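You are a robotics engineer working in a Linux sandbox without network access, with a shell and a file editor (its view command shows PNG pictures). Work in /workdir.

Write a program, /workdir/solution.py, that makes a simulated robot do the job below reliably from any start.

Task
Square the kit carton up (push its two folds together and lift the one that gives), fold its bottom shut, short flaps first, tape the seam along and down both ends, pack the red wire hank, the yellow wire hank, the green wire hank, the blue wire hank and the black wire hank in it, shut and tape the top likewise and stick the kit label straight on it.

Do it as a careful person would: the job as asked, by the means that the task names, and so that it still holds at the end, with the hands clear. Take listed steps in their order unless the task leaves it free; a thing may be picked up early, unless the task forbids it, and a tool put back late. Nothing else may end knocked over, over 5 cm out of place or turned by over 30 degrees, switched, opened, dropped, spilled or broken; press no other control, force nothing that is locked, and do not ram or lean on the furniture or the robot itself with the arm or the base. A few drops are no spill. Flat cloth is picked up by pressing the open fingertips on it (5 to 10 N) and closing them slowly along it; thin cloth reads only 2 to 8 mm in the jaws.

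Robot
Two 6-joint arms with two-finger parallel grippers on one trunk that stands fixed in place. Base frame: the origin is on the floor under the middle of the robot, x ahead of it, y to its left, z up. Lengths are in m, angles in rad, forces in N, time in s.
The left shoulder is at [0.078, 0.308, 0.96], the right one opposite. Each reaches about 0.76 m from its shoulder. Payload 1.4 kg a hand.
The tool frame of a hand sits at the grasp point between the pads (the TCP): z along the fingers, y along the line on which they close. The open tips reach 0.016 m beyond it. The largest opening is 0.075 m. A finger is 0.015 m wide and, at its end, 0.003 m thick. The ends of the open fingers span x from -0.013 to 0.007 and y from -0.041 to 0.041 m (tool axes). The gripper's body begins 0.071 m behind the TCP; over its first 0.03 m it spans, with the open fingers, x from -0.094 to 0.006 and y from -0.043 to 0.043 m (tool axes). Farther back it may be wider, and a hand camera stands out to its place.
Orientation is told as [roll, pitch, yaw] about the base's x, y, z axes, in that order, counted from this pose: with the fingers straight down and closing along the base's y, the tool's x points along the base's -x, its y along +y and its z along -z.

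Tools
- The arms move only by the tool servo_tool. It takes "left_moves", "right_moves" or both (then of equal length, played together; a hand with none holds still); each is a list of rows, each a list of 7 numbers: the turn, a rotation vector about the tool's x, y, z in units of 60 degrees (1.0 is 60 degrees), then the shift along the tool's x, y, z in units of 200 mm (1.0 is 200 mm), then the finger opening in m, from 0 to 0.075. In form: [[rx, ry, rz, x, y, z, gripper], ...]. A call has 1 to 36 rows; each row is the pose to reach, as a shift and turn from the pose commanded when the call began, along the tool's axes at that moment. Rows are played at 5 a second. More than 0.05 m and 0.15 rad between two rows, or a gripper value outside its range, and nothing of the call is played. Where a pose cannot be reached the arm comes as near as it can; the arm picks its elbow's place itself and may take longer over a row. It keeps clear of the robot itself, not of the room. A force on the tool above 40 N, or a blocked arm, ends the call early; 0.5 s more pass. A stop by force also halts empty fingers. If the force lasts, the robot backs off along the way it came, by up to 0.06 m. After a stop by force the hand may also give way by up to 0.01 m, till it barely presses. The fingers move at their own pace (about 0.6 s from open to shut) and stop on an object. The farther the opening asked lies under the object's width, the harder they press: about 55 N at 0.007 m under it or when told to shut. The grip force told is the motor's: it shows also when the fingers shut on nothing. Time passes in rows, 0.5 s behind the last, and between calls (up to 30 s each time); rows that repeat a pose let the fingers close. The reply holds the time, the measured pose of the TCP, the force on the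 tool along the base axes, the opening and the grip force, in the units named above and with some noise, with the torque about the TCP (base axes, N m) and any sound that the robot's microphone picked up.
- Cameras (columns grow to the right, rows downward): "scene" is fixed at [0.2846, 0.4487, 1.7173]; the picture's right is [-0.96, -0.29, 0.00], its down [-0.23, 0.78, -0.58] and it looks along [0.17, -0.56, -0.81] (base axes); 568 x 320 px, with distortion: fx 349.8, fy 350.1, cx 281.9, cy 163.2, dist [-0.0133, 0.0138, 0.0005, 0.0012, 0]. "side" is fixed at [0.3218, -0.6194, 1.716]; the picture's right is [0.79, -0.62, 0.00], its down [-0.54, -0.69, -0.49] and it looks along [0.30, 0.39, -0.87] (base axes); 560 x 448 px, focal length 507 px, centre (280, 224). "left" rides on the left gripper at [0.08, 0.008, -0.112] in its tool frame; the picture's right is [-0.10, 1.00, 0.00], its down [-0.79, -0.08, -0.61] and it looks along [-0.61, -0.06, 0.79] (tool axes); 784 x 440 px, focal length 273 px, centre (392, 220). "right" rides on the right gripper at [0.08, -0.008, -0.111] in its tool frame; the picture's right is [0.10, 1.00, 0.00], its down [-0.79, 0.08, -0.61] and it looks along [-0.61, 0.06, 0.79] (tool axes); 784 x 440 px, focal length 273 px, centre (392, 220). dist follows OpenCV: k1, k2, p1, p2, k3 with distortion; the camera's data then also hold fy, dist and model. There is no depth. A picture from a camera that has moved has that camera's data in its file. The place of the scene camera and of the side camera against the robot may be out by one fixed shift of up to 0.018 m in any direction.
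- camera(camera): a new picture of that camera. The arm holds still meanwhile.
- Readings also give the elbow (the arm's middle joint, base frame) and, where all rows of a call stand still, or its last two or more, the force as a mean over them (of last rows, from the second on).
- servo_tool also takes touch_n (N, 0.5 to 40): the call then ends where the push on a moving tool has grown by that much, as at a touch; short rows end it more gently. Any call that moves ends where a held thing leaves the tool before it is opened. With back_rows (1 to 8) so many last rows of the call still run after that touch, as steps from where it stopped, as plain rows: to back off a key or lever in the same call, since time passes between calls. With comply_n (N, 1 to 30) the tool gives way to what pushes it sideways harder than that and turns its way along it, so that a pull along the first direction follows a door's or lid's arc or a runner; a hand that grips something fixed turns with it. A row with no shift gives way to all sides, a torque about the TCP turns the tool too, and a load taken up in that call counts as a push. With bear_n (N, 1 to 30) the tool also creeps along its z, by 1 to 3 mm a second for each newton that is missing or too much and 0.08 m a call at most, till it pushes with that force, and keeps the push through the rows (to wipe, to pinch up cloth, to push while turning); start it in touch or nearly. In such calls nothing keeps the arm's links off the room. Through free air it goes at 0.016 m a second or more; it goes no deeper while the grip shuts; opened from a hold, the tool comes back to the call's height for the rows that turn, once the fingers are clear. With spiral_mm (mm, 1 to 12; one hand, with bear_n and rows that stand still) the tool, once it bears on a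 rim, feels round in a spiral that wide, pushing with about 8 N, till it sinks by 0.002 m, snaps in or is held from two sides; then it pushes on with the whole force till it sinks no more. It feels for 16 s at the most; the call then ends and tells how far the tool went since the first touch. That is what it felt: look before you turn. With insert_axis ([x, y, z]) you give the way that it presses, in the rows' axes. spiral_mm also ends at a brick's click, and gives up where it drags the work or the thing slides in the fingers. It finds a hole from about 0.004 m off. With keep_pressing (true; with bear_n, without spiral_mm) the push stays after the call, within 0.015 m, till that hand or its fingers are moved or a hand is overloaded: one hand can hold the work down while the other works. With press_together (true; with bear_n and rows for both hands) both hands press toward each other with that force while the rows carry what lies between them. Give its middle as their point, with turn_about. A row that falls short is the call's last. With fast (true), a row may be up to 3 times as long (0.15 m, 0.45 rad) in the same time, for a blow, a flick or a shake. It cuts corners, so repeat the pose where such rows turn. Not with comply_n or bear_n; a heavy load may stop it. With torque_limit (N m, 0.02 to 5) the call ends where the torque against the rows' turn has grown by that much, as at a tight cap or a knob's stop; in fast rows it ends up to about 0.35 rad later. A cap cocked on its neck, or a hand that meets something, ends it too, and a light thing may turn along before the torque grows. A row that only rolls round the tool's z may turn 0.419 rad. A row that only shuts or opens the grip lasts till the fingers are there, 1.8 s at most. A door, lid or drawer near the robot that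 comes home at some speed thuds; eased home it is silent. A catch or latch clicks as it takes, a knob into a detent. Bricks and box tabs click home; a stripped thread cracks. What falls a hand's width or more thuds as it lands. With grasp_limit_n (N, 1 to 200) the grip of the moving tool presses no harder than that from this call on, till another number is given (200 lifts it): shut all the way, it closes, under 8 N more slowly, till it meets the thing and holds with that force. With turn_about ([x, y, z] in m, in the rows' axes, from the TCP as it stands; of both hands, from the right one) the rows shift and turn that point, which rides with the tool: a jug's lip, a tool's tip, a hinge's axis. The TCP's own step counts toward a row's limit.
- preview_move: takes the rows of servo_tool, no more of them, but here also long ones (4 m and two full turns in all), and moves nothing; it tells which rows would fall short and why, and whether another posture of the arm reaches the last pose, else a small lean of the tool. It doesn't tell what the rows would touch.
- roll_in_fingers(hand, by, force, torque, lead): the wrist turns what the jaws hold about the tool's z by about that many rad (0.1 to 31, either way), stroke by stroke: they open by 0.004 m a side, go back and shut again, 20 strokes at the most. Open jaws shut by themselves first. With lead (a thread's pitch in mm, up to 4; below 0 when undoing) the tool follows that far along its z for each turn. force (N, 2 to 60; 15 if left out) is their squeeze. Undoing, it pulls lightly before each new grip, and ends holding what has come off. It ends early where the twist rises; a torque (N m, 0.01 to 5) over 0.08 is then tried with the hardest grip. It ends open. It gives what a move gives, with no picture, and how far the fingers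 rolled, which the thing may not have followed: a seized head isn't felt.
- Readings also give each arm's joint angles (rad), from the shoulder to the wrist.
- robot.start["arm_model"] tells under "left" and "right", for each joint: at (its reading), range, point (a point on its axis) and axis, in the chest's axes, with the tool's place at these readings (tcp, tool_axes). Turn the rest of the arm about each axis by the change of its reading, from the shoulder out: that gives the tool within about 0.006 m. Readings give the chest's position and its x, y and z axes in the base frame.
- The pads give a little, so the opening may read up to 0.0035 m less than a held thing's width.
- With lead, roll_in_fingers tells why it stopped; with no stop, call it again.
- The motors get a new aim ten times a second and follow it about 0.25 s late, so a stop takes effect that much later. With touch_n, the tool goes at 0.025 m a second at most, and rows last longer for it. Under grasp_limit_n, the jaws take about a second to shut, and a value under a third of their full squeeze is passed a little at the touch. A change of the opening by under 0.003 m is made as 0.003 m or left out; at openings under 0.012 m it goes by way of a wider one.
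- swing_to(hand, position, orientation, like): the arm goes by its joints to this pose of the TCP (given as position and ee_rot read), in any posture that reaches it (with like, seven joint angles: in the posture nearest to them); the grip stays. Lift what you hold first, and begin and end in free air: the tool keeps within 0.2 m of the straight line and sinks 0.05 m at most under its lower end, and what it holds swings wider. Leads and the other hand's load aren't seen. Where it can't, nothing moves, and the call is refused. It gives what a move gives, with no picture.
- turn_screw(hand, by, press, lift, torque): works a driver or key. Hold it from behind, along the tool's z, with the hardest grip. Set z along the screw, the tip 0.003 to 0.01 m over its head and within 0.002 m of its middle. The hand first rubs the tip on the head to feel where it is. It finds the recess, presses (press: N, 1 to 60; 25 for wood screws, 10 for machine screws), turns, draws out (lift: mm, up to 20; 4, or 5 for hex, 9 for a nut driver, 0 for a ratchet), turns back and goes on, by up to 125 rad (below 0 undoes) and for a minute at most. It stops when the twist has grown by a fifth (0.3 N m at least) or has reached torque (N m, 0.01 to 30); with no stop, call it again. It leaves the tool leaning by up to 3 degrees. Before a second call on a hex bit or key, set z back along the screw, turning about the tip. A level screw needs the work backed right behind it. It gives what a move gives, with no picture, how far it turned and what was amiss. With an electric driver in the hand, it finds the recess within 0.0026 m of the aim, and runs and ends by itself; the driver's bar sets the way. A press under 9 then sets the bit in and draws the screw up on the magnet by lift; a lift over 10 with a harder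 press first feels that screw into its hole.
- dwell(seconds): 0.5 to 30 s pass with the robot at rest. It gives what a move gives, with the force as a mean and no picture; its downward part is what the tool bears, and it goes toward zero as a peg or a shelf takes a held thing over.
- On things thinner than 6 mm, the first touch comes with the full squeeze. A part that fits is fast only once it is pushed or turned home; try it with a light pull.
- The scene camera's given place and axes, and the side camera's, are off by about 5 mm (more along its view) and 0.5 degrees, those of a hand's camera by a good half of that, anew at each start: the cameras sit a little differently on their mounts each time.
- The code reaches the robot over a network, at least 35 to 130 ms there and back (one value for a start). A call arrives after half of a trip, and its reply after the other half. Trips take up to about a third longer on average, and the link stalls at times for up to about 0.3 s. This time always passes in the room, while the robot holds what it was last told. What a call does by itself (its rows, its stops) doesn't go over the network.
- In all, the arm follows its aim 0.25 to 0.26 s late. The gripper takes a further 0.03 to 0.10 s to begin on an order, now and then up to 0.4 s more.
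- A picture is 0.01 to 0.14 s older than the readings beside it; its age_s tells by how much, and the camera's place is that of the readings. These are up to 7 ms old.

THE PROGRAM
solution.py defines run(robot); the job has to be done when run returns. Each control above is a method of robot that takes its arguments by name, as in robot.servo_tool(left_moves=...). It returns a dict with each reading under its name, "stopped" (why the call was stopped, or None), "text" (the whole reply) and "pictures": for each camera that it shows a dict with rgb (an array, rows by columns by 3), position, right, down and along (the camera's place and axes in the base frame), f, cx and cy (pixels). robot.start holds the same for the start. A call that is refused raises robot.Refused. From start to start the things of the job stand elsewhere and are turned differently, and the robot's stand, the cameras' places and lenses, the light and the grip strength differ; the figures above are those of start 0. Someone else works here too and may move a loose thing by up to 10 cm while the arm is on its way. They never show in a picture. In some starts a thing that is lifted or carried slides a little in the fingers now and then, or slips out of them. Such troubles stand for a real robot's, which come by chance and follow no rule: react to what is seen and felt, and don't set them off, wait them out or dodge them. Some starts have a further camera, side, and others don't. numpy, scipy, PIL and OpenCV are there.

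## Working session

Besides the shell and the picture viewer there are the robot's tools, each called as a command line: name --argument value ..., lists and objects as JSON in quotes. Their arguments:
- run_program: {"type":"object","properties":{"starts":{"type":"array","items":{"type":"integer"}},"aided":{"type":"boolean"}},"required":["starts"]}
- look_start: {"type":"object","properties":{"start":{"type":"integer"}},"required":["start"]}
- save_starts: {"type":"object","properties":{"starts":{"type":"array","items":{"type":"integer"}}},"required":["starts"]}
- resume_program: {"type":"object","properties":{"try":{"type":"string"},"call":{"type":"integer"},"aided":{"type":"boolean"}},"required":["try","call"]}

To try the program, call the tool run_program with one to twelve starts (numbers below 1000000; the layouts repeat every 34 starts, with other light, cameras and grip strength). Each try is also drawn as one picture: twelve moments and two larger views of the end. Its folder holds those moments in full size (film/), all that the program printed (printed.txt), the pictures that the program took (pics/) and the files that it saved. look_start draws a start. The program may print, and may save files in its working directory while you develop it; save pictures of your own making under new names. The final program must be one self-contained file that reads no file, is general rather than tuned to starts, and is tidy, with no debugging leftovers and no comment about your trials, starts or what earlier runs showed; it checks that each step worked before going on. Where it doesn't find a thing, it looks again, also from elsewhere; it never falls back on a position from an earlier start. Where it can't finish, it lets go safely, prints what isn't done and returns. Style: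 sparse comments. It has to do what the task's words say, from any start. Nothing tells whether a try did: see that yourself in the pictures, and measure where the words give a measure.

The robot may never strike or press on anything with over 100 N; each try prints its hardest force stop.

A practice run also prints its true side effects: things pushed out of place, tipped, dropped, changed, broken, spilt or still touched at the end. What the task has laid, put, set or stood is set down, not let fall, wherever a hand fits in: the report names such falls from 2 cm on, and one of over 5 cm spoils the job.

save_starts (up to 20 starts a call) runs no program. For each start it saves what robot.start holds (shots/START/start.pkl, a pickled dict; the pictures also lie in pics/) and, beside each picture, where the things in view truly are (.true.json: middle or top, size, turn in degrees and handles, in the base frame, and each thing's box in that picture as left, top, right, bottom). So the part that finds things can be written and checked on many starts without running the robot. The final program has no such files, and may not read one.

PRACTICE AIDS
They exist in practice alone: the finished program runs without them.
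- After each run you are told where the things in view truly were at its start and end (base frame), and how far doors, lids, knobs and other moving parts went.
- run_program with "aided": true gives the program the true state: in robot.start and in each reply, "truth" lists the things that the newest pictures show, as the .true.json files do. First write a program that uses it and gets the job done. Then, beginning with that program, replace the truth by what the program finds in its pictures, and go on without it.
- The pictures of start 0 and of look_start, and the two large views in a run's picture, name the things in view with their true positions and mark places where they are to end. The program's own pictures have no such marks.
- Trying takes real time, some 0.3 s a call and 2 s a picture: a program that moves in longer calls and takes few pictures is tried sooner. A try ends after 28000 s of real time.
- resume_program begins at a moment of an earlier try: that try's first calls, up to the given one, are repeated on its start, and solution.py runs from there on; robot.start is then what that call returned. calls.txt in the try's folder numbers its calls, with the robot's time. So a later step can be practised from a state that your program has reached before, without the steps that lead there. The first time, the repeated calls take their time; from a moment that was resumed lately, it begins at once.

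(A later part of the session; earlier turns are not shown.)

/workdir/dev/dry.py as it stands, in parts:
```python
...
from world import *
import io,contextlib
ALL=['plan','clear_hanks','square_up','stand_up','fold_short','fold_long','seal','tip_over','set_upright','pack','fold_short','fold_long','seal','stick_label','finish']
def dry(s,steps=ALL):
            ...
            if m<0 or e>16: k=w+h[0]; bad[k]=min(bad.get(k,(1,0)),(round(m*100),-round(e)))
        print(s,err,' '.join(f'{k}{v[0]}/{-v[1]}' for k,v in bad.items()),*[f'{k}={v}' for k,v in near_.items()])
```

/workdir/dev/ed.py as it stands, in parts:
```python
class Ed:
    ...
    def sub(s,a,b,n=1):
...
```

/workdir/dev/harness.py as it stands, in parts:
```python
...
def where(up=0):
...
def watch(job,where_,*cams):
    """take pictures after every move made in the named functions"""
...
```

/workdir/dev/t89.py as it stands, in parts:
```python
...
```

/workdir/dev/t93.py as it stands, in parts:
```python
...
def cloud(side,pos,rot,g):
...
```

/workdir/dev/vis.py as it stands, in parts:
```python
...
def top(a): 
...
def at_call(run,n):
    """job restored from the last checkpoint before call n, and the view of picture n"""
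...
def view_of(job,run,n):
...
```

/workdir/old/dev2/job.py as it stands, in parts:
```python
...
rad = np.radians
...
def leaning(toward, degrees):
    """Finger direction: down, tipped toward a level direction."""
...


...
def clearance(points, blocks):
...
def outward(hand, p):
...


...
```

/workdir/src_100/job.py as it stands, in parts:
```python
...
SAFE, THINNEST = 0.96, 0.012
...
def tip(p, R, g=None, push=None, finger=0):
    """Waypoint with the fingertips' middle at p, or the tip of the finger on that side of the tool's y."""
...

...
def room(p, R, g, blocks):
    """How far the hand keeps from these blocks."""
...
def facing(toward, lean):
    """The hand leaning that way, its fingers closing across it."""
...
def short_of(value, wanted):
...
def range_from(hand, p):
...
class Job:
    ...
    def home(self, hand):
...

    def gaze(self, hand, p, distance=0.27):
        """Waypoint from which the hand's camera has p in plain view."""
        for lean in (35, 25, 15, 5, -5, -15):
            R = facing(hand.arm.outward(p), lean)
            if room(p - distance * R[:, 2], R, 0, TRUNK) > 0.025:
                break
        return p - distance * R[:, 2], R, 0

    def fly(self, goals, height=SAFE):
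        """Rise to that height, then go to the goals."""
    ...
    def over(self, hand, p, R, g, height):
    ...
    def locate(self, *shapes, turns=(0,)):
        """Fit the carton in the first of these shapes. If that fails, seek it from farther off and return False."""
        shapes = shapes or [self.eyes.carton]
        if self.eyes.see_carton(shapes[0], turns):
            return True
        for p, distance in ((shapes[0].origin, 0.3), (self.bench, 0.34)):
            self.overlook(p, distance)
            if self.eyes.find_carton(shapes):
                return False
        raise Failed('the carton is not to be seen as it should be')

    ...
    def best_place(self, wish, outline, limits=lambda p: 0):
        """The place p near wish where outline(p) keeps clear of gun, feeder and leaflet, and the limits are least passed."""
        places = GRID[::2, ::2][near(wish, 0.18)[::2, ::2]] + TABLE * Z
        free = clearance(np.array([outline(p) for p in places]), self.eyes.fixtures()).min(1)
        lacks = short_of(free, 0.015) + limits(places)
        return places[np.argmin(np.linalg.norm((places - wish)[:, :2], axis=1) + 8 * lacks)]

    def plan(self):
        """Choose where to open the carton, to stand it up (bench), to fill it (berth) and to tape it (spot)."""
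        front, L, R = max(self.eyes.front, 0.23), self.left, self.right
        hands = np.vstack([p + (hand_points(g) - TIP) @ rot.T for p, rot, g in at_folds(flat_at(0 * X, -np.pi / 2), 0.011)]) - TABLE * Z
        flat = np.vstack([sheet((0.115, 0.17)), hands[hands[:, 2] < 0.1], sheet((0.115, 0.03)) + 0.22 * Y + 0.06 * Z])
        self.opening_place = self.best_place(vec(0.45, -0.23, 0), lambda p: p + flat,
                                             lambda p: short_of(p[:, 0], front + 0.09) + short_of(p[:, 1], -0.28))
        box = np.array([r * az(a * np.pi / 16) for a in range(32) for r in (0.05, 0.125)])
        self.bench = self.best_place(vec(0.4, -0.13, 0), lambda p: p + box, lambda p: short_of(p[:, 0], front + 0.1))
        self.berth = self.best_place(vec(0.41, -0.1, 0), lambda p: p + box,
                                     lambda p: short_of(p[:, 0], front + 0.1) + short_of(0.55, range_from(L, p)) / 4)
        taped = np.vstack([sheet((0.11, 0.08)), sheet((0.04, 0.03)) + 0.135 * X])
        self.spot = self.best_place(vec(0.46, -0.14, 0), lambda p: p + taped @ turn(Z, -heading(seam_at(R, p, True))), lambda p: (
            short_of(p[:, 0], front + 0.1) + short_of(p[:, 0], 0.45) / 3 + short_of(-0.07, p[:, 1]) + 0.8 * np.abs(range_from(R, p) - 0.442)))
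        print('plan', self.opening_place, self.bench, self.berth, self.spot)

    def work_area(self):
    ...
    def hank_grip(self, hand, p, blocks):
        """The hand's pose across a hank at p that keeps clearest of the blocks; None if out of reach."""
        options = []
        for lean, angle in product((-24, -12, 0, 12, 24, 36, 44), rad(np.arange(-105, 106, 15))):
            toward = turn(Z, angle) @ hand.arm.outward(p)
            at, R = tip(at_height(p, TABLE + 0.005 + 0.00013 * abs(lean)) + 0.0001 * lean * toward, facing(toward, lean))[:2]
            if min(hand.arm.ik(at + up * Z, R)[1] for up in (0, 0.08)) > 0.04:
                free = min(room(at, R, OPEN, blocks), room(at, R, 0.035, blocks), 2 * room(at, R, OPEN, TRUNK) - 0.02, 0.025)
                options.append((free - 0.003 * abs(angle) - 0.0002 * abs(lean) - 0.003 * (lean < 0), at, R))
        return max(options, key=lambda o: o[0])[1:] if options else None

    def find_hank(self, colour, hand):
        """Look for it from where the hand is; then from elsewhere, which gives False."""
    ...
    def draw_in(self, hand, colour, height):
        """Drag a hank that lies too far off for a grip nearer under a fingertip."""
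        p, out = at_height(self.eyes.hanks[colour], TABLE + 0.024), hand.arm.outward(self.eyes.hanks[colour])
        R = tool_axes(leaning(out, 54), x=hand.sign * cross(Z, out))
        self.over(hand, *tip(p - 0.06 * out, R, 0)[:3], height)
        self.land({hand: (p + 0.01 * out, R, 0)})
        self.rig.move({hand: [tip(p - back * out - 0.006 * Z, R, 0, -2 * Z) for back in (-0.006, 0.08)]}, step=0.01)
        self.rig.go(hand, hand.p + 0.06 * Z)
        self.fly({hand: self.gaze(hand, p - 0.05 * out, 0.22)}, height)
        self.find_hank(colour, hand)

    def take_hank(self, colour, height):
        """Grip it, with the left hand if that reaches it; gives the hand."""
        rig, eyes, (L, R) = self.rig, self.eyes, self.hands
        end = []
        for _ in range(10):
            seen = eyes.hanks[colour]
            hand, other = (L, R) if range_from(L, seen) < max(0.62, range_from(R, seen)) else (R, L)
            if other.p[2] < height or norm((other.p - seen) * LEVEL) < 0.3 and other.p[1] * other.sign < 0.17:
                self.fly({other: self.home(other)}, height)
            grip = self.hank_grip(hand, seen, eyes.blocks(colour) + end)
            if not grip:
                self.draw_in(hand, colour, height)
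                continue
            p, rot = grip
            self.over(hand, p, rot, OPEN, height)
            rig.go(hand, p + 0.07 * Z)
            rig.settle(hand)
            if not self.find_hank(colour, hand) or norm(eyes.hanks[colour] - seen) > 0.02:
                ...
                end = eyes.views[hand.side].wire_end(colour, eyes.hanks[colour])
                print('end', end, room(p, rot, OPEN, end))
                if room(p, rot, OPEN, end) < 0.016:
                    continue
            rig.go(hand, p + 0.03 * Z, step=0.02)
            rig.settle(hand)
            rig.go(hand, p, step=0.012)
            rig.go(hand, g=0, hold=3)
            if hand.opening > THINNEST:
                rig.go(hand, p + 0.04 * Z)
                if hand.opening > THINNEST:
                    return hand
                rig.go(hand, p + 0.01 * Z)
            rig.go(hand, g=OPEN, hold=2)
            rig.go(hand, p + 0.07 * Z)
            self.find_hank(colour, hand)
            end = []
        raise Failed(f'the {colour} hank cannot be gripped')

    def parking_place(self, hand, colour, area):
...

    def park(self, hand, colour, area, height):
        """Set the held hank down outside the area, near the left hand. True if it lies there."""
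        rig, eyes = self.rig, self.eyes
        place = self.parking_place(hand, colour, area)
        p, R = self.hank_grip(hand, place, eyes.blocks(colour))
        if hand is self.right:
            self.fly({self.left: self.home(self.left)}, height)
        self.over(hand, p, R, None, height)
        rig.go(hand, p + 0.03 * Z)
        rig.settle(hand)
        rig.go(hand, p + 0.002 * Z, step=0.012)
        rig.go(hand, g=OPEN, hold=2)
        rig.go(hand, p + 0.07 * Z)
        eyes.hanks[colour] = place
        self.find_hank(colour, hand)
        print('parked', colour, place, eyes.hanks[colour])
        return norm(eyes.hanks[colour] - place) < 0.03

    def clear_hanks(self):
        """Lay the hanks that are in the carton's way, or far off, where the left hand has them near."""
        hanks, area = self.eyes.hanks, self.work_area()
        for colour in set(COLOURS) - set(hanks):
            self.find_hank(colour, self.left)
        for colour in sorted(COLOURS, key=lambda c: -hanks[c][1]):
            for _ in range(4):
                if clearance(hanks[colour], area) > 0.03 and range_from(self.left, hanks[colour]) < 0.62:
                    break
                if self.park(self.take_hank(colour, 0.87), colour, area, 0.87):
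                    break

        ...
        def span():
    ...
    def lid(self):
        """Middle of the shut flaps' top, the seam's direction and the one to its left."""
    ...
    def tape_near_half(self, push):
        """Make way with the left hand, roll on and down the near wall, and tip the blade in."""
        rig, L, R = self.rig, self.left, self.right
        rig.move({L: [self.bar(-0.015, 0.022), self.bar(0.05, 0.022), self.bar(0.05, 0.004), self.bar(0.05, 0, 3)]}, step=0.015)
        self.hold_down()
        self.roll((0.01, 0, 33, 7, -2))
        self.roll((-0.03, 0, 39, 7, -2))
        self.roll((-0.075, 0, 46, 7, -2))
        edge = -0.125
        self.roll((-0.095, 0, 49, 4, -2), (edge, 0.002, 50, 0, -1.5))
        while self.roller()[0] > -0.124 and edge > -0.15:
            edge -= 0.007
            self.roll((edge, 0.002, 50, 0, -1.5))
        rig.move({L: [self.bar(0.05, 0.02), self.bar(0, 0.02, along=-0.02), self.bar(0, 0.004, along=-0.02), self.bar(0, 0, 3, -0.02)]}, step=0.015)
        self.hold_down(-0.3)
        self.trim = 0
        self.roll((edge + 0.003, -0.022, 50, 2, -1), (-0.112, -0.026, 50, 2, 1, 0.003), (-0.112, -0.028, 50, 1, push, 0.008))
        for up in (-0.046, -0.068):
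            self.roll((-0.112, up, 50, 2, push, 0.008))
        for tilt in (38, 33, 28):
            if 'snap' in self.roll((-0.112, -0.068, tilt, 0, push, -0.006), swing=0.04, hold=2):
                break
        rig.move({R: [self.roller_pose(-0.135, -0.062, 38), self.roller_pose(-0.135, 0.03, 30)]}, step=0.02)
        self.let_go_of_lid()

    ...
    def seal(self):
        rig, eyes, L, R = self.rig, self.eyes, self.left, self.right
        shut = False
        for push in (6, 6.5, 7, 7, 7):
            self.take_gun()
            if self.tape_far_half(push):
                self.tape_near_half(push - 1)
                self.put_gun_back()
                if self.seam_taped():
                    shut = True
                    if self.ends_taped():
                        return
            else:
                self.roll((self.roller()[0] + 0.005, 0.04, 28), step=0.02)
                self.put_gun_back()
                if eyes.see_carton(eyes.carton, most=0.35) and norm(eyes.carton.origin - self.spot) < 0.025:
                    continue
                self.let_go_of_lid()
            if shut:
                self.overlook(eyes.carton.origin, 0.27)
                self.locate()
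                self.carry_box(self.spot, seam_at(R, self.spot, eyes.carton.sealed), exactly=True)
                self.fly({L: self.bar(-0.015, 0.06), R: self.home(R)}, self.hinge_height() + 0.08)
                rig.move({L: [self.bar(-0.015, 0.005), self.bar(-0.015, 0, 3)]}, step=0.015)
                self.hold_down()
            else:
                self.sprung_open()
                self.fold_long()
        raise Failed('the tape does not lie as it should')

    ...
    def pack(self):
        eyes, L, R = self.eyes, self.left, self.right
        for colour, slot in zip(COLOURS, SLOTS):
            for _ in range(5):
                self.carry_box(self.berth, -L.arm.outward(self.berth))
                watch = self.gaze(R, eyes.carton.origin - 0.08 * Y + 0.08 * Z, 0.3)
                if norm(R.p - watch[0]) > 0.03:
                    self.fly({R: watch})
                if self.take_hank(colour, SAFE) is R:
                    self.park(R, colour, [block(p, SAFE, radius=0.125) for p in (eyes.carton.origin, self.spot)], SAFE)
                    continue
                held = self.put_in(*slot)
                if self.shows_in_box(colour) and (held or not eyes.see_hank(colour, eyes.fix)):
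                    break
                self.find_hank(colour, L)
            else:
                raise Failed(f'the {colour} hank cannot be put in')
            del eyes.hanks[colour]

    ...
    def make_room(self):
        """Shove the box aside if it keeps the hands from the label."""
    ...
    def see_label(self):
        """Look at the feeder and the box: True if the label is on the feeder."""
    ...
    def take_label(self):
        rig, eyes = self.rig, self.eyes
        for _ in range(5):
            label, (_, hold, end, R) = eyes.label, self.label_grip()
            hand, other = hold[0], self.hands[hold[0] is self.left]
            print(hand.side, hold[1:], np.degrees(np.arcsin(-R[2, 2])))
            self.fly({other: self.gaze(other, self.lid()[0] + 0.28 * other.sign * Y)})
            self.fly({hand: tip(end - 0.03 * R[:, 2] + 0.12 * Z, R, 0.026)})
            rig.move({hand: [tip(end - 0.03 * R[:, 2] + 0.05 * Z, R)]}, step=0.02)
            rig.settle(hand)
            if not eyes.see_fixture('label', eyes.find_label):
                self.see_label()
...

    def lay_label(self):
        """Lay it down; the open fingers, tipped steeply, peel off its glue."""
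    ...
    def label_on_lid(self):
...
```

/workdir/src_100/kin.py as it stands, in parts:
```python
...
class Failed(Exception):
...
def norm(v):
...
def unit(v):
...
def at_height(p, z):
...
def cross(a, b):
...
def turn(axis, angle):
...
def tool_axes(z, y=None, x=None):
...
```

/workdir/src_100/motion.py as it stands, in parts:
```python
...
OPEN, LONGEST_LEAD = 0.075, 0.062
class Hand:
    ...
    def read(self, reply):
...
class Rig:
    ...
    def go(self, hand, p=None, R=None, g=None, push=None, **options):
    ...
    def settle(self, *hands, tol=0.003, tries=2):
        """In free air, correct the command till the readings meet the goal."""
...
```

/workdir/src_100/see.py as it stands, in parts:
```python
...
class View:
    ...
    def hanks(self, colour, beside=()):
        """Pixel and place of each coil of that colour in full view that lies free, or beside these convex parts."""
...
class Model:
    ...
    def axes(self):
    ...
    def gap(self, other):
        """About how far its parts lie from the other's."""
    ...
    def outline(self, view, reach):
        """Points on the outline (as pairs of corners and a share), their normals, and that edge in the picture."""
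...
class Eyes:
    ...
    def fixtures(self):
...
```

```bash
cd /workdir/dev; cat > e1.py <<'E'
from ed import Ed
with Ed('job.py') as e:
    e.sub("""        free = clearance(np.array([outline(p) for p in places]), self.eyes.fixtures()).min(1)
        lacks = short_of(free, 0.015) + limits(places)
""","""        outlines = np.array([outline(p) for p in places])
        lacks = sum(short_of(clearance(outlines, [thing]).min(1), 0.015) for thing in self.eyes.fixtures()) + limits(places)
""")
    e.sub("+ 0.0001 * lean * toward","+ 0.00025 * lean * toward")
    e.sub("""                options.append((free - 0.003 * abs(angle) - 0.0002 * abs(lean) - 0.003 * (lean < 0), at, R))
""","""                if free > -0.004:
                    options.append((free - 0.003 * abs(angle) - 0.0002 * abs(lean) - 0.003 * (lean < 0), at, R))
""")
    e.sub("that keeps clearest of the blocks; None if out of reach.","that keeps clearest of the blocks; None if there is none.")
    e.sub('''        """Drag a hank that lies too far off for a grip nearer under a fingertip."""
        p, out = at_height(self.eyes.hanks[colour], TABLE + 0.024), hand.arm.outward(self.eyes.hanks[colour])
        R = tool_axes(leaning(out, 54), x=hand.sign * cross(Z, out))
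''','''        """Drag a hank that is too far off or too hemmed in for a grip nearer under a fingertip."""
        p, blocks, options = at_height(self.eyes.hanks[colour], TABLE + 0.024), self.eyes.blocks(colour), []
        for angle, roll in product(rad([0, -20, 20, -40, 40]), (1, -1)):
            out = turn(Z, angle) @ hand.arm.outward(p)
            pose = tip(p + 0.01 * out, tool_axes(leaning(out, 54), x=roll * hand.sign * cross(Z, out)))[:2]
            lacks = short_of(room(*pose, 0, blocks), 0.01) + short_of(hand.arm.ik(*pose)[1], 0.03)
            options.append((lacks + 0.003 * abs(angle) + 0.002 * (roll < 0), out, pose[1]))
        _, out, R = min(options, key=lambda o: o[0])
''')
    e.sub("""            if hand.opening > THINNEST:
                rig.go(hand, p + 0.04 * Z)
""","""            if THINNEST < hand.opening < 0.03 or hand.opening > 0.042:
                rig.go(hand, p + 0.04 * Z)
""")
    e.sub("""            if other.p[2] < height or norm((other.p - seen) * LEVEL) < 0.3 and other.p[1] * other.sign < 0.17:
                self.fly({other: self.home(other)}, height)
""","""            if other.p[2] < height or (other.p - seen)[1] * other.sign < 0.25:
                self.make_way(other, seen, height)
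""")
    e.sub('''    def gaze(self, hand, p, distance=0.27):''','''    def make_way(self, hand, p, height=SAFE):
        """Take the hand well aside of p, where the other one is to work."""
        aside = vec(0.29, hand.sign * max(0.3, hand.sign * p[1] + 0.32), 1.0)
        self.fly({hand: (aside, facing(hand.arm.outward(aside), 0), None)}, height)

    def gaze(self, hand, p, distance=0.27):''')
    e.span("    def park(self, hand, colour, area, height):","    def clear_hanks(self):",'''    def park(self, hand, colour, area, height):
        """Set the held hank down outside the area, near the left hand, or else where it was. True if it is parked."""
        rig, eyes = self.rig, self.eyes
        wanted = self.parking_place(hand, colour, area)
        for place in (wanted, eyes.hanks[colour]):
            grip = self.hank_grip(hand, place, eyes.blocks(colour))
            if not grip:
                continue
            if hand is self.right:
                self.make_way(self.left, place, height)
            p, R = grip
            self.over(hand, p, R, None, height)
            rig.go(hand, p + 0.03 * Z)
            rig.settle(hand)
            rig.go(hand, p + 0.002 * Z, step=0.012)
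            if hand.pos[2] < p[2] + 0.02:
                rig.go(hand, g=OPEN, hold=2)
                rig.go(hand, p + 0.07 * Z)
                eyes.hanks[colour] = place
                self.find_hank(colour, hand)
                print('parked', colour, place, eyes.hanks[colour])
                return norm(eyes.hanks[colour] - wanted) < 0.03
        raise Failed(f'the {colour} hank cannot be set down')

''')
    e.sub("""            self.fly({other: self.gaze(other, self.lid()[0] + 0.28 * other.sign * Y)})
""","""            self.fly({other: self.gaze(other, max(self.lid()[0], end, key=lambda p: p[1] * other.sign) + 0.28 * other.sign * Y)})
""")
    e.sub("eyes.carton.origin - 0.08 * Y + 0.08 * Z, 0.3)","eyes.carton.origin - 0.14 * Y + 0.08 * Z, 0.3)")
    e.sub("""(-0.112, -0.028, 50, 1, push, 0.008))""","""(-0.112, -0.028, 50, 1, push - 1, 0.008))""")
    e.sub("""(-0.112, -0.068, tilt, 0, push, -0.006)""","""(-0.112, -0.068, tilt, 0, push - 1, -0.006)""")
    e.sub("self.tape_near_half(push - 1)","self.tape_near_half(push)")
E
python e1.py; sed -n '/def clear_hanks/,/def slide_flat/p' ../src/job.py; python - <<'E'
import re
s=open('/workdir/dev/dry.py').read()
if 'gaps' not in s:
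    s=s.replace("        return True\n    old=rig.move","        d=gap(*[cloud(h.side,h.p,h.R,h.g) for h in rig.hands]); w=where(1); J.gaps[w]=min(J.gaps.get(w,1),d)\n        return True\n    J.gaps={}; old=rig.move")
    s=s.replace("import io,contextlib","import io,contextlib\nfrom t93 import cloud,gap")
    s=s.replace("*[f'{k}={v}' for k,v in near_.items()])","*[f'{k}={v}' for k,v in near_.items()],*[f'G{k}={v*1000:.0f}' for k,v in J.gaps.items() if v<.07 and not k.startswith(('fold','hold'))],J.spot[:2].round(2))")
    open('/workdir/dev/dry.py','w').write(s)
E
cat dd.sh; bash dd.sh 2>&1 | cut -c1-330
```

```text
    def clear_hanks(self):
        """Lay the hanks that are in the carton's way, or far off, where the left hand has them near."""
        hanks, area = self.eyes.hanks, self.work_area()
        for colour in set(COLOURS) - set(hanks):
            self.find_hank(colour, self.left)
        for colour in sorted(COLOURS, key=lambda c: -hanks[c][1]):
            for _ in range(4):
                if clearance(hanks[colour], area) > 0.03 and range_from(self.left, hanks[colour]) < 0.62:
                    break
                if self.park(self.take_hank(colour, 0.87), colour, area, 0.87):
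                    break

    def flat_in_place(self):
        flat = self.eyes.carton
        return abs(wrap(flat.state[2] + np.pi / 2)) < rad(8) and norm(self.opening_place - flat.origin) < 0.02

    def slide_flat(self):
cd /workdir/dev; (python dry.py $(seq 0 16) > ../out/d1.txt 2>&1 & python dry.py $(seq 17 33) > ../out/d2.txt 2>&1; wait); cat ../out/d1.txt ../out/d2.txt | cut -c1-300 | grep -v "^[0-9]* *$" | tail -40
0  fold_pair:551r1/0 Btape_near_half:755r=9 Btape_near_half:757r=8 [ 0.49 -0.2 ]
1   Fsqueeze_open:375r=3 Fsqueeze_open:383r=3 Fsqueeze_open:393r=3 Fsqueeze_open:396r=3 Btape_near_half:757r=10 Btape_near_half:755r=9 [ 0.47 -0.14]
2   Btape_near_half:757r=10 Btape_near_half:755r=9 [ 0.47 -0.14]
3  fold_pair:551r1/0 Btape_near_half:757r=10 Btape_near_half:755r=9 [ 0.47 -0.14]
4   Btape_near_half:757r=10 Btape_near_half:755r=9 [ 0.47 -0.14]
5   Fsqueeze_open:375r=3 Fsqueeze_open:383r=3 Fsqueeze_open:393r=3 Fsqueeze_open:396r=3 Btape_near_half:757r=10 Btape_near_half:755r=9 [ 0.47 -0.14]
6   Btape_near_half:757r=10 Btape_near_half:755r=9 [ 0.47 -0.14]
7   Btape_near_half:757r=10 Btape_near_half:755r=9 [ 0.47 -0.14]
8   Btape_near_half:757r=10 Btape_near_half:755r=9 [ 0.47 -0.14]
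9   Fsqueeze_open:375r=3 Fsqueeze_open:383r=3 Fsqueeze_open:393r=3 Fsqueeze_open:396r=3 Btape_near_half:757r=10 Btape_near_half:755r=9 [ 0.47 -0.14]
10   Fsqueeze_open:375r=3 Fsqueeze_open:383r=3 Fsqueeze_open:393r=3 Fsqueeze_open:396r=3 Btape_near_half:757r=-6 Bfold_pair:560l=4 Btape_near_half:755r=5 [ 0.47 -0.23]
11   Btape_near_half:757r=10 Btape_near_half:755r=9 [ 0.47 -0.14]
12   Fsqueeze_open:375r=3 Fsqueeze_open:383r=3 Fsqueeze_open:393r=3 Fsqueeze_open:396r=3 Btape_near_half:757r=10 Btape_near_half:755r=9 [ 0.47 -0.14]
13   Btape_near_half:757r=10 Btape_near_half:755r=9 [ 0.47 -0.14]
14   Btape_near_half:757r=10 Btape_near_half:755r=9 [ 0.47 -0.14]
15   Ftake_hank:259l=1 Fsqueeze_open:375r=3 Fsqueeze_open:383r=3 Fsqueeze_open:393r=3 Fsqueeze_open:396r=3 Btape_near_half:757r=10 Btape_near_half:755r=9 [ 0.47 -0.14]
16   Btape_near_half:757r=10 Btape_near_half:755r=9 [ 0.47 -0.14]
17  put_in:899l1/0 put_in:903l1/0 fold_pair:551r1/25 fold_pair:556r1/0 Btape_near_half:757r=10 Btape_near_half:755r=9 [ 0.47 -0.14]
18   Btape_near_half:757r=9 Btape_near_half:755r=9 [ 0.44 -0.08]
19   Btape_near_half:757r=10 Btape_near_half:755r=9 [ 0.47 -0.14]
20   Fsqueeze_open:375r=3 Fsqueeze_open:383r=3 Fsqueeze_open:393r=3 Fsqueeze_open:396r=3 Btape_near_half:757r=10 Btape_near_half:755r=9 [ 0.47 -0.14]
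21   Btape_near_half:757r=9 Btape_near_half:755r=9 [ 0.44 -0.08]
22  put_in:899l1/0 put_in:903l1/0 fold_pair:551r1/0 Fsqueeze_open:375r=5 Fsqueeze_open:383r=5 Fsqueeze_open:393r=5 Fsqueeze_open:396r=5 Btape_near_half:757r=10 Btape_near_half:755r=9 [ 0.47 -0.14]
23   Btape_near_half:757r=10 Btape_near_half:755r=9 [ 0.47 -0.14]
24   Btape_near_half:757r=10 Btape_near_half:755r=9 [ 0.47 -0.14]
25   Fsqueeze_open:375r=3 Fsqueeze_open:383r=3 Fsqueeze_open:393r=3 Fsqueeze_open:396r=3 Btape_near_half:757r=10 Btape_near_half:755r=9 [ 0.47 -0.14]
26   Fbreak_creases:418l=0 Fbreak_creases:423l=-5 Btape_near_half:757r=2 Btape_near_half:755r=5 [ 0.45 -0.12]
27   Btape_near_half:755r=11 Btape_near_half:757r=12 [ 0.45 -0.09]
28   Btape_near_half:757r=10 Btape_near_half:755r=9 [ 0.47 -0.14]
29   Fsqueeze_open:375r=3 Fsqueeze_open:383r=3 Fsqueeze_open:393r=3 Fsqueeze_open:396r=3 Btape_near_half:757r=10 Btape_near_half:755r=9 [ 0.47 -0.14]
30   Fsqueeze_open:375r=3 Fsqueeze_open:383r=3 Fsqueeze_open:393r=3 Fsqueeze_open:396r=3 Btape_near_half:757r=10 Btape_near_half:755r=9 [ 0.47 -0.14]
31   Fsqueeze_open:375r=3 Fsqueeze_open:383r=3 Fsqueeze_open:393r=3 Fsqueeze_open:396r=3 Btape_near_half:755r=12 [ 0.47 -0.13]
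32   Btape_near_half:757r=9 Btape_near_half:755r=9 [ 0.49 -0.21]
33   Fsqueeze_open:375r=3 Fsqueeze_open:383r=3 Fsqueeze_open:393r=3 Fsqueeze_open:396r=3 Btape_near_half:757r=10 Btape_near_half:755r=9 Gtake_label:982=68 [ 0.47 -0.14]
```

```bash
cd /workdir/dev; cat > t94.py <<'E'
from vis import *
from job import *
import re,io,contextlib
for run in sorted(sum((glob.glob(f'/workdir/runs/{r}*') for r in sys.argv[1:]),[])):
    run=run.split('/')[-1]; J=at_call(run,1); old=np.array([J.opening_place,J.bench,J.berth,J.spot])[:,:2]
    with contextlib.redirect_stdout(io.StringIO()): J.plan()
    new=np.array([J.opening_place,J.bench,J.berth,J.spot])[:,:2]
    if np.abs(new-old).max()>.005: print(run,int(run[-2:])%34,[(n,a.round(2).tolist(),b.round(2).tolist()) for n,a,b in zip('open bench berth spot'.split(),old,new) if norm(a-b)>.005])
E
python t94.py 098_ 099_ 100_; python t89.py 100_start94:156 098_start78:150 099_start68:150 >/dev/null
```

```text
098_start78 10 [('spot', [0.48, -0.22], [0.47, -0.23])]
100_start94 26 [('spot', [0.44, -0.07], [0.45, -0.12])]
```

View /workdir/out/a.png

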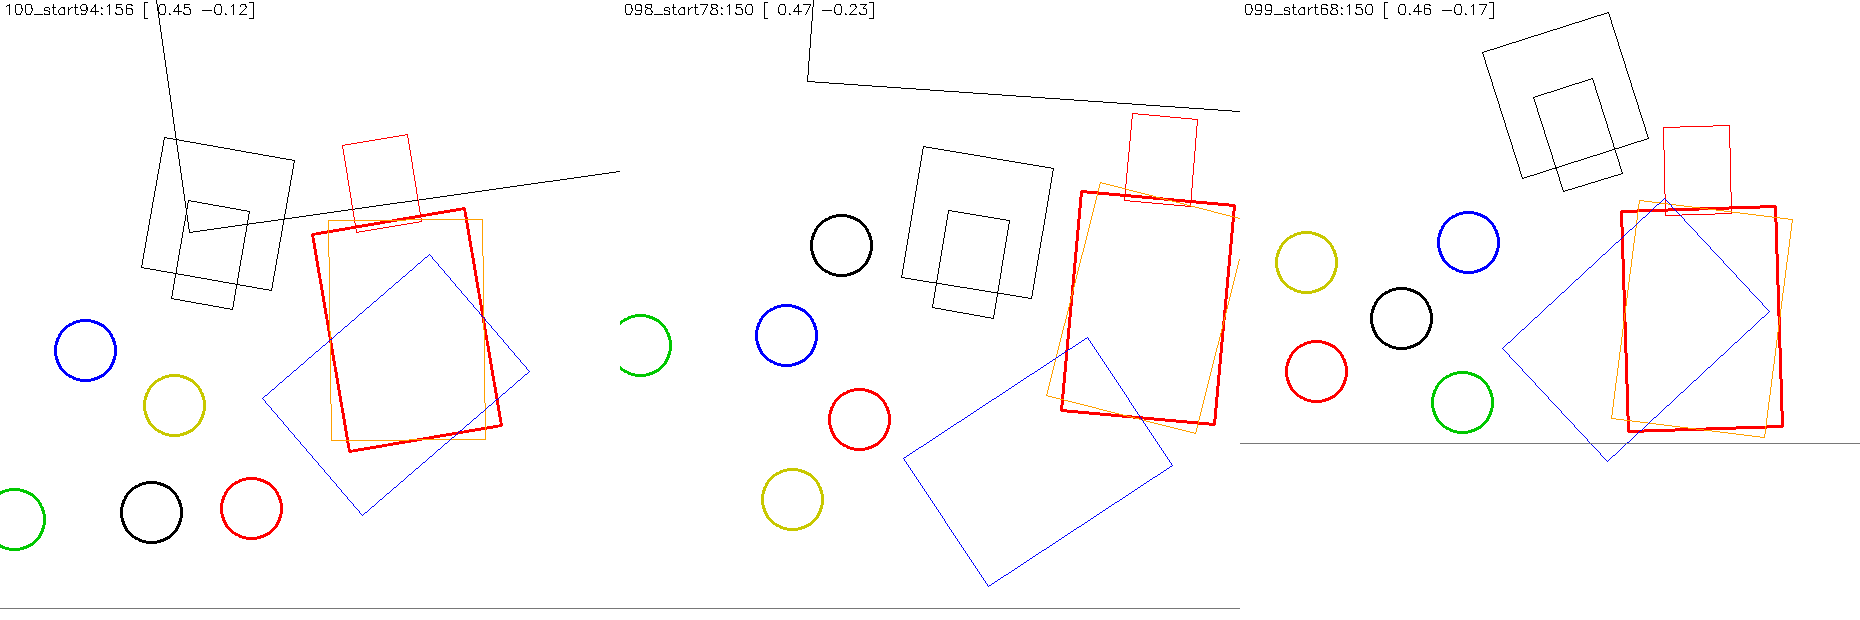

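```bash
cd /workdir/dev; sed -n '/^class View/,/def sample/p' ../src/see.py | head -60; sed -n '/^class Gun/,/^class Label/p' ../src/see.py
```

```text
class View:
    """One picture: where its camera stood, and its pixels sorted by colour against the bare table's."""

    def __init__(self, name, picture, tint=None, lag=0):
        self.name = name
        self.told = vec(*picture['position']), np.array([picture[k] for k in ('right', 'down', 'along')], float).T
        self.at, self.axes = self.told
        if name in SIDES:
            place, axes = mount(name)
            R = self.axes @ axes.T
            self.q = Arm(name).ik(self.at - R @ place, R)[0] - lag
        self.f = vec(picture['f'], picture.get('fy', picture['f']))
        self.centre = vec(picture['cx'], picture['cy']) - 0.5
        self.dist = vec(*picture.get('dist', np.zeros(5)))
        self.size = vec(*picture['rgb'].shape[1::-1])
        rgb = blur(picture['rgb'], 0.8)
        logs = np.log(rgb + 4)
        pixels = np.dstack([logs[..., 0] - logs[..., 1], logs[..., 2] - logs[..., 1], rgb[..., 1]])
        self.tint = self.table_tint(pixels) if tint is None else tint
        r, b, v = pixels[..., 0] - self.tint[0], pixels[..., 1] - self.tint[1], pixels[..., 2] / self.tint[2]
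        self.bright, self.redness = v, r
        self.close = self.at[2] < TABLE + 0.25
        self.masks = m = {
            'red': (r > 0.45) & (b > -0.75 * r), 'yellow': (b < -0.55) & (r < -0.46 * b),
            'green': (r < -0.35) & (b < 0.1), 'blue': (b > 0.35) & (r < -0.15),
            'black': (v < (0.15 if self.close else 0.36)) & (np.hypot(r, b - 0.1) < 0.3),
            'tape': (b < -0.6) & (r > -0.3 * b) & (r < -b),
            'bare': (np.hypot(r, b) < 0.09) & (v > 0.4),
            'white': (np.hypot(r, b - 0.14) < 0.08) & (v > 0.7) | (rgb[..., 2] > 235) & (v > 1.15),
            'slate': (np.hypot(r + 0.14, b - 0.3) < 0.12) & (v > 0.2) & (v < 0.7)}
        m['card'] = (r > 0.1) & (r < 0.42) & (b < -0.1) & (b > -0.65) & (v > 0.1) | m['tape']

    def table_tint(self, pixels):
        uv = self.project(GRID[48:112, 60:230].reshape(-1, 3) + TABLE * Z)
        found = self.sample(pixels, uv[self.inside(uv)])
        found = found[found[:, 2] > 0.7 * np.percentile(found[:, 2], 90)]
        tint = found[np.argmax([(np.abs(found - c)[:, :2].max(1) < 0.03).sum() for c in found[::40]]) * 40]
        for _ in range(3):
            tint = np.median(found[np.abs(found - tint)[:, :2].max(1) < 0.06], 0)
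        return tint

    def place(self, fix):
        """fix: the camera's shift and turn on its mount, then its arm's errors."""
        if self.name in SIDES:
            p, R = Arm(self.name, fix[6:]).tcp(self.q)
            place, axes = mount(self.name)
            self.at, self.axes = p + R @ (place + fix[:3]), R @ exp_rot(fix[3:6]) @ axes
        else:
            self.at, self.axes = self.told[0] + fix[:3], exp_rot(fix[3:6]) @ self.told[1]
        return self

    def depth(self, points):
        return (points - self.at) @ self.axes[:, 2]

    def project(self, points):
        d = (points - self.at) @ self.axes
        xy = d[..., :2] / np.maximum(d[..., 2:], 0.005)
        if self.dist.any():
            k1, k2, p1, p2, k3 = self.dist
            x, y = xy[..., :1], xy[..., 1:]
class Gun(Model):
    """The tape gun on its side: the red core of its roll, at the origin, and its red handle."""
    colour, least, most = 'red', 15, 0.35

    def shape(self, _):
        core = np.array([0.037 * az(a) + 0.054 * Z for a in np.arange(20) * np.pi / 10])
        return core, brick(vec(-0.125, -0.025, 0.03), (0.063, 0.01, 0.015))

    def blocks(self):
        return [block(self.origin + self.axes @ middle, TABLE + 0.058, self.along(), half, radius) for middle, half, radius in
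                ((0 * X, (0, 0), 0.056), (vec(-0.035, -0.025, 0), (0.155, 0.012), 0), (vec(0.09, -0.045, 0), (0.02, 0.02), 0.012))]


class Label(Model):
```

View /workdir/runs/100_start94/c188_right.jpg

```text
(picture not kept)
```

```bash
cd /workdir/dev; cat > t95.py <<'E'
from vis import *
J=at_call('100_start94',188); V=view_of(J,'100_start94',188)
def ray(u,v): return V.axes@np.r_[(vec(u,v)-V.centre)/V.f,1]
def on(u,v,z): d=ray(u,v); return V.at+d*(z-V.at[2])/d[2]
a,b=on(97,51,TABLE),on(398,98,TABLE); print(V.at,a,b)
e=unit(b-a); d=ray(62,292); t=((a-V.at)@e)/(d@e); top=V.at+t*d; print(top, np.degrees(np.arctan2(top[2]-TABLE,norm((top-a)*LEVEL))))
n=unit(cross(e,top-a)); d=ray(402,316); print(V.at+d*((a-V.at)@n)/(d@n))
print(J.eyes.board)
E
python t95.py; python t61.py 090_start60 | cut -c1-300; python sum.py 090_start60 | cut -c1-900
```

```text
[ 0.345 -0.165  1.092] [ 0.606 -0.505  0.74 ] [ 0.579 -0.118  0.74 ]
[ 0.759 -0.494  1.004] 59.80255396378224
[ 0.729 -0.069  1.004]
[(array([ 0.722, -0.149]), 0.84, array([0.99 , 0.139]), array([0.15, 0.25]), 0.0)]
90.60  111,6,-63/17 88,1,15/26r 46,-0,-0/25rr 16,2,-0/28r -35,5,-1/37rr -89,13,-1/45rr -149,17,-8/47 -123,2,-42/49r -122,2,-86/49 -122,19,-74/39s
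90.60  110,-7,-59/18 83,10,19/25r 35,4,-1/24r 5,3,-2/27r -50,7,-2/35rr -92,7,-3/44rr -150,8,-7/46 -121,-11,-44/48r -122,-6,-83/48rsr -124,14,-76/37s
090_start60: G142 [.   .03] L240 [.08 .03] {survey .678} [1x s1050 m0]@18 clear_hanks@48 square_up STOP#90:squeeze_open:350 [5x s182 m4]@105 stand_up [3x s154 m10]@126 fold_short [2x s156 m5]@146 fold_long [4x s119 m6]@181 seal G40 [.03 .22] {heard True 1} STOP#217:put_gun_back:585 {cover 1.0 .2942837} [1x s179 m4]@225 tip_over [2x s124 m6]@241 set_upright [2x s149 m6]@258 pack REACH#294:put_in:764(the arm can't take that pose from this p) [5x s114 m8]@354 fold_short [2x s144 m10]@373 fold_long [4x s88 m11]@408 seal G47 [.  .1] G41 [.01 .16] {heard True 1} {cover 1.0 .24305841} [1x s155 m4]@461 stick_label L49 [.08 .03] {right (-1, 0) 15.0} REACH#472:fly:93(the arm would meet the other arm) L55 [.21 .03] L76 [.08 .  ] L84 [.08 .  ] {skew -.278} [4x s154 m12]@514@515 t 736 
```

```bash
cd /workdir/dev; cat > e2.py <<'E'
from ed import Ed
with Ed('job.py') as e:
    e.sub("""            short_of(p[:, 0], front + 0.1) + short_of(p[:, 0], 0.45) / 3 + short_of(-0.07, p[:, 1]) + 0.8 * np.abs(range_from(R, p) - 0.442)))
""","""            short_of(p[:, 0], front + 0.1) + short_of(p[:, 0], 0.45) / 3 + short_of(-0.07, p[:, 1])
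            + 0.8 * np.abs(range_from(R, p) - 0.442) + 2 * short_of(clearance(p + 0.15 * X, self.eyes.board), 0)))
""")
E
python e2.py; python t94.py 098_ 099_ 100_; cat mk.sh; sed -n 1,200p harness.py | head -120; grep CHECKPOINT ../runs/100_start91/log.txt | tail -n 2
```

```text
098_start78 10 [('spot', [0.48, -0.22], [0.47, -0.23])]
100_start94 26 [('spot', [0.44, -0.07], [0.41, -0.12])]
#!/bin/bash
# mk.sh RUN CALL "steps" [-]  (RUN = s: from the start); extra code on stdin if the last arg is -
cd /workdir
{ echo "import sys; sys.path.insert(0,'/workdir/dev')"; echo "from harness import *"
  [ "${@: -1}" = - ] && cat
  echo "def run(robot):"
  if [ "$1" = s ]; then echo "    play(robot,[$2])"; else echo "    play(robot,[$3],ck=('$1',$2))"; fi; } > solution.py
python -c "import solution" && python -m pyflakes src/job.py 2>/dev/null | grep -v "import \*\|may be undefined"; true
"""Development only: logging, checkpoints."""
import sys; sys.path[:0]=['/workdir/src','/workdir/dev']
import pickle,time,os,glob,json,re,traceback
from job import *
del run
import see,motion,job as jobmod
np.set_printoptions(precision=3,suppress=True,linewidth=200)
STD={'stopped','text','time_s','chest position','chest axes','truth','pictures','taken'}
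def short(n): return ''.join(w[0] for w in n.replace('kit carton ','').replace('back','Kack').split()).upper()
def truth_line(tr):
    out=[];ang=[]
    for t in tr or []:
        if t['name']=='kit carton': out.append(f"C{t['centre']} yaw{t.get('yaw')} tilt{t.get('tilt')}")
        elif 'now' in t: ang.append(f"{short(t['name'])}={t['now']:.0f}") if abs(t['now'])>=0.5 and short(t['name']) not in('KW',) else 0
    return ' '.join(out+sorted(ang))
def tidy(o): return re.sub(r'(?<=\S) +(?=[\d\]-])',' ',o).replace('[ ','[')
def where(up=0):
    fs=[f for f in traceback.extract_stack() if f.filename.endswith(('job.py','solution.py')) and not (up and f.name in('fly','over','confirm','roll','through','land','hold_down'))]
    return f'{fs[-1].name}:{fs[-1].lineno}' if fs else ''
class LogRig(Rig):
    def __init__(s,robot):
        super().__init__(robot); s.n=0; s.was={}; s.truth=robot.start.get('truth'); s.f=open('replies.pkl','wb'); s.seen=list(s.truth or [])
    def call(s,name,**k):
        s.n+=1
        try: r=super().call(name,**k)
        except s.robot.Refused as e:
            print(f'#{s.n} {name} REFUSED',e); raise
        pickle.dump((s.n,name,k,{a:b for a,b in r.items() if a!='pictures'},{h.side:dict(vars(h)) for h in s.hands}),s.f); s.f.flush()
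        if r.get('truth'):
            s.truth=r['truth']; s.seen=[t for t in s.seen if t['name'] not in [u['name'] for u in s.truth]]+s.truth
        if name=='camera':
            p=r['pictures'][k['camera']]
            cv2.imwrite(f"c{s.n:03d}_{k['camera']}.jpg",p['rgb'][:,:,::-1],[1,97])
            pickle.dump({a:b for a,b in p.items() if a!='rgb'},open(f"c{s.n:03d}_{k['camera']}.pkl",'wb'))
            o=f"#{s.n} cam {k['camera']}"
        else: o=f"#{s.n} t{r.get('time_s')} {where()} "+('' if name=='servo_tool' else name)
        for H in s.hands:
            h=H.side
            if (h+'_moves' in k or k.get('hand')==h or name=='dwell') and h+'_position' in r:
                o+=f" {h[0].upper()}{H.pos} F{H.force.round()} o{H.opening} e{((H.pos-H.p)*1000).round().astype(int)}{np.degrees(log_rot(H.rot@H.R.T)).round().astype(int)}"
        ex={a:b for a,b in r.items() if a not in STD and not a.startswith(('left_','right_')) and 'joints allow' not in a and a!='stops so far'}
        if r.get('stopped'): o+=f" STOP {r['stopped']}"
        if ex: o+=f" {ex}"
        tl=truth_line(r.get('truth'))
        cur=dict(re.findall(r'([A-Z]+)=(-?\d+)',tl)); head=re.match(r'C\[.*?tilt\S+',tl); cur['C']=head[0] if head else s.was.get('C','')
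        num=lambda t:vec(*map(float,re.findall(r'-?\d+\.?\d*',t)))
        new={k:v for k,v in cur.items() if v and (k not in s.was or np.abs((num(v)-num(s.was[k]))*((1e3,1e3,1e3,1,1) if k=='C' else 1)).max()>1.5)}
        if new: o+='  | '+' '.join(v if k=='C' else f'{k}={v}' for k,v in new.items()); s.was.update(new)
        print(tidy(o),flush=True); return r
def T(rig,name): return [t for t in rig.truth or [] if name in t['name']]
class Keep(pickle.Pickler):
    def persistent_id(s,o): return 'rig' if isinstance(o,Rig) else 'eyes' if isinstance(o,Eyes) else o.side if isinstance(o,Hand) else None
def save(job):
    rig=job.rig
    Keep(open(f'ck{rig.n}.pkl','wb')).dump((rig.n,rig.heard,[vars(h) for h in rig.hands],{k:v for k,v in vars(job.eyes).items() if k!='views'},vars(job))); print('CHECKPOINT',rig.n)
def restore(job,ck):
    rig=job.rig
    class Take(pickle.Unpickler):
        def persistent_load(s,k): return {'rig':rig,'eyes':job.eyes,'left':rig.left,'right':rig.right}[k]
    rig.n,rig.heard,hands,eyes,own=Take(open(sorted(glob.glob(f'/workdir/runs/{ck[0]}*/ck{ck[1]}.pkl'))[0],'rb')).load()
    for h,d in zip(rig.hands,hands): vars(h).update(d)
    vars(job.eyes).update(eyes); vars(job).update(own)
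    if 'back' in eyes and 'board' not in eyes: job.eyes.board=[block(vec(eyes['back']+.15,-.17,0),TABLE+.1,X,(.15,.25))]
def _print(*a,**k): builtins.print(*[round(float(x),3) if isinstance(x,float) else x for x in a],**k)
import builtins; see.print=jobmod.print=_print
def play(robot,steps,ck=None,make=LogRig):
    if make is LogRig: sys.stdout=open('log.txt','w',buffering=1)
    job=Job(make(robot))
    if robot.start.get('truth') and not hasattr(Job,'tape0'):
        Job.tape0=Job.tape_far_half
        def tape(s,*a): snap(s,'scene'); return s.tape0(*a)
        Job.tape_far_half=tape
    if ck: restore(job,ck)
    for st in steps:
        name,*args=st if isinstance(st,tuple) else (st,); print('==',getattr(name,'__name__',name),*args)
        try: (name(job,*args) if callable(name) else getattr(job,name)(*args))
        except Exception as e:
            print(traceback.format_exc()[-900:]); print('FAILED',repr(e),file=sys.__stdout__); break
        save(job)
    return job
def report(job):
    E=job.eyes; th=job.rig.seen; o=''
    HK=[vec(*t['centre']) for t in th if 'hank' in t['name']]
    if HK: o+='hk '+' '.join(f"{c[:3]}{min(((p-h)[:2]*1000 for h in HK),key=norm).round().astype(int)}" for c,p in E.hanks.items())
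    for t in th:
        a=rad(t.get('yaw',0)); u=az(a)
        if t['name']=='kit carton' and E.carton.rest=='lying': m,p=E.carton,vec(*t['centre'])+.0715*u
        elif 'gun' in t['name']: m,p=E.gun,vec(*t['centre'])+.0345*u+.008*cross(Z,u)
        elif t['name']=='kit label': m,p,a=E.label,vec(*t['centre']),a+np.pi/2
        else: continue
        o+=f" {type(m).__name__}{(((m.state[:3]-p)@turn(Z,a))[:2]*1000).round().astype(int)}{np.degrees(wrap(m.state[2]-a)):.1f}"
    print(tidy(o))
def snap(job,*cams):
    for c in cams or ('left','right','scene'): job.rig.call('camera',camera=c)
def watch(job,where_,*cams):
    """take pictures after every move made in the named functions"""
    rig=job.rig; old=rig.play
    def play_(plans,**k):
        ok=old(plans,**k)
        if where().split(':')[0] in where_: snap(job,*cams)
        return ok
    rig.play=play_
def ends(job):
    """look at both end walls"""
    rig,L,R=job.rig,job.left,job.right; c,s,w=job.lid()
    rig.travel({R:[(c-.17*s-.04*w+.12*Z,facing(s,10),OPEN),(c-.17*s-.03*w-.01*Z,facing(s,10),OPEN)],
                L:[(L.p+.05*Z,None,None),(c+.15*s+.1*w+.05*Z,tool_axes(leaning(L.arm.outward(c+.15*s+.1*w),30),x=unit(w+.7*s)),OPEN)]})
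    snap(job,'right','left')
    rig.travel({R:[(c-.17*s-.04*w+.12*Z,None,None)],L:[(L.p+.08*Z,None,None)]})
ALL=['survey',report,'plan','clear_hanks','square_up','stand_up','fold_short','fold_long','seal','tip_over','set_upright','pack','fold_short','fold_long','seal','stick_label','finish']
def rest(name,second=False):
    i=[k for k,n in enumerate(ALL) if n==name][-1 if second else 0]; return ALL[i:]
def one_pass(job):
    job.take_gun(); print('HEARD',job.tape_far_half(6)); job.tape_near_half(5); job.put_gun_back(); print('SHOWS',job.seam_taped(),job.ends_taped())
CHECKPOINT 653
CHECKPOINT 760
```

```bash
cd /workdir/dev; sed -i 's/clearance(p + 0.15 \* X, self.eyes.board)/clearance(p + 0.135 * X, self.eyes.board)/' ../src/job.py; python t94.py 098_ 099_ 100_; ./mk.sh 100_start91 760 "lab" - <<'E'
def lab(job):
    job.see_label(); job.locate(); job.make_room(); job.take_label()
    job.fly({job.left:(job.lid()[0]+vec(-.03,.2,.06),tool_axes(leaning(-Y,75),x=Y+.0*X)@turn(Z,0),0)}) if 0 else None
    c,s,w=job.lid()
    job.fly({job.left:job.gaze(job.left,c+.1*w,.2)})
    watch(job,('lay_label',),'left','right')
    job.lay_label()
    print(job.label_on_lid())
E
```

```text
098_start78 10 [('spot', [0.48, -0.22], [0.47, -0.23])]
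100_start94 26 [('spot', [0.44, -0.07], [0.43, -0.12])]
```

resume_program --try "100_start91" --call 760 --aided true

```text
start 91: the program ran to its end; ended at 1184 s after 21 calls; force stops 0; side effects: none; picture: runs/101_start91/film.png
truly, at the start (base frame, m): kit carton middle [0.42, -0.23, 0.742], turned -88.0 degrees; wire hank middle [0.277, -0.055, 0.753], turned 171.0 degrees; kit carton inside top [0.38, -0.231, 0.813], turned -88.0 degrees; wire hank middle [0.603, -0.13, 0.753], turned -57.0 degrees; wire hank middle [0.347, 0.134, 0.753], turned -177.0 degrees; wire hank middle [0.356, -0.037, 0.753], turned -20.0 degrees; wire hank middle [0.471, 0.144, 0.753], turned -9.0 degrees; kit label middle [0.569, 0.071, 0.815], turned -96.0 degrees; kit carton left bottom flap middle [0.341, -0.203, 0.748], turned to 0.0 degrees (shut 90.0, open 0.0); kit carton front bottom flap middle [0.338, -0.233, 0.742], turned to 0.0 degrees (shut 90.0, open 0.0); kit carton left wall middle [0.419, -0.2, 0.748], turned to 2.0 degrees (shut 90.0, open 0.0); kit carton back bottom flap middle [0.344, -0.373, 0.751], turned to 0.0 degrees (shut 90.0, open 0.0); tote middle [0.468, 0.597, 0.782], turned -90.0 degrees; kit carton left top flap middle [0.496, -0.197, 0.748], turned to 0.0 degrees (shut 90.0, open 0.0); kit carton front top flap middle [0.501, -0.226, 0.742], turned to 0.0 degrees (shut 90.0, open 0.0); kit carton back wall middle [0.425, -0.369, 0.751], turned to 178.0 degrees (shut 90.0, open 0.0)
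truly, at the end (base frame, m): kit carton middle [0.417, -0.248, 0.787], turned 17.0 degrees; wire hank middle [0.512, 0.274, 0.753], turned -65.0 degrees; wire hank middle [0.477, -0.266, 0.76], turned 86.0 degrees; wire hank middle [0.515, -0.304, 0.76], turned 63.0 degrees; wire hank middle [0.449, -0.301, 0.764], turned -108.0 degrees; kit label middle [0.569, 0.071, 0.815], turned -96.0 degrees; kit carton left top flap middle [0.342, -0.347, 0.865], turned to -0.4 degrees (shut 90.0, open 0.0); kit carton front top flap middle [0.417, -0.249, 0.869], turned to 0.8 degrees (shut 90.0, open 0.0); kit carton left wall middle [0.342, -0.347, 0.787], turned to 88.5 degrees (shut 90.0, open 0.0); kit carton back top flap middle [0.462, -0.384, 0.869], turned to 1.5 degrees (shut 90.0, open 0.0); kit carton right top flap middle [0.54, -0.285, 0.865], turned to -5.6 degrees (shut 90.0, open 0.0); kit carton back wall middle [0.462, -0.385, 0.788], turned to 91.5 degrees (shut 90.0, open 0.0); kit carton back bottom flap middle [0.452, -0.351, 0.742], turned to 89.9 degrees (shut 90.0, open 0.0)
truly, parts that move: kit carton left bottom flap turns from 90 (shut) to 0 (open) degrees: 0 at the start, 0 to 156.5 on the way, 89.7 at the end; kit carton front bottom flap turns from 90 (shut) to 0 (open) degrees: 0 at the start, 0 to 90.4 on the way, 90 at the end; kit carton left wall turns from 90 (shut) to 0 (open) degrees: 2 at the start, 2 to 135 on the way, 88.5 at the end; kit carton back bottom flap turns from 90 (shut) to 0 (open) degrees: 0 at the start, -19.7 to 90.4 on the way, 89.9 at the end; kit carton left top flap turns from 90 (shut) to 0 (open) degrees: 0 at the start, -0.4 to 1.4 on the way, -0.4 at the end; kit carton front top flap turns from 90 (shut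) to 0 (open) degrees: 0 at the start, -1.3 to 4.8 on the way, 0.8 at the end; kit carton back wall turns from 90 (shut) to 0 (open) degrees: 178 at the start, 45 to 178 on the way, 91.5 at the end; kit carton back top flap turns from 90 (shut) to 0 (open) degrees: 0 at the start, -2.6 to 2.5 on the way, 1.5 at the end
FAILED Failed('the carton is not to be seen as it should be')
```

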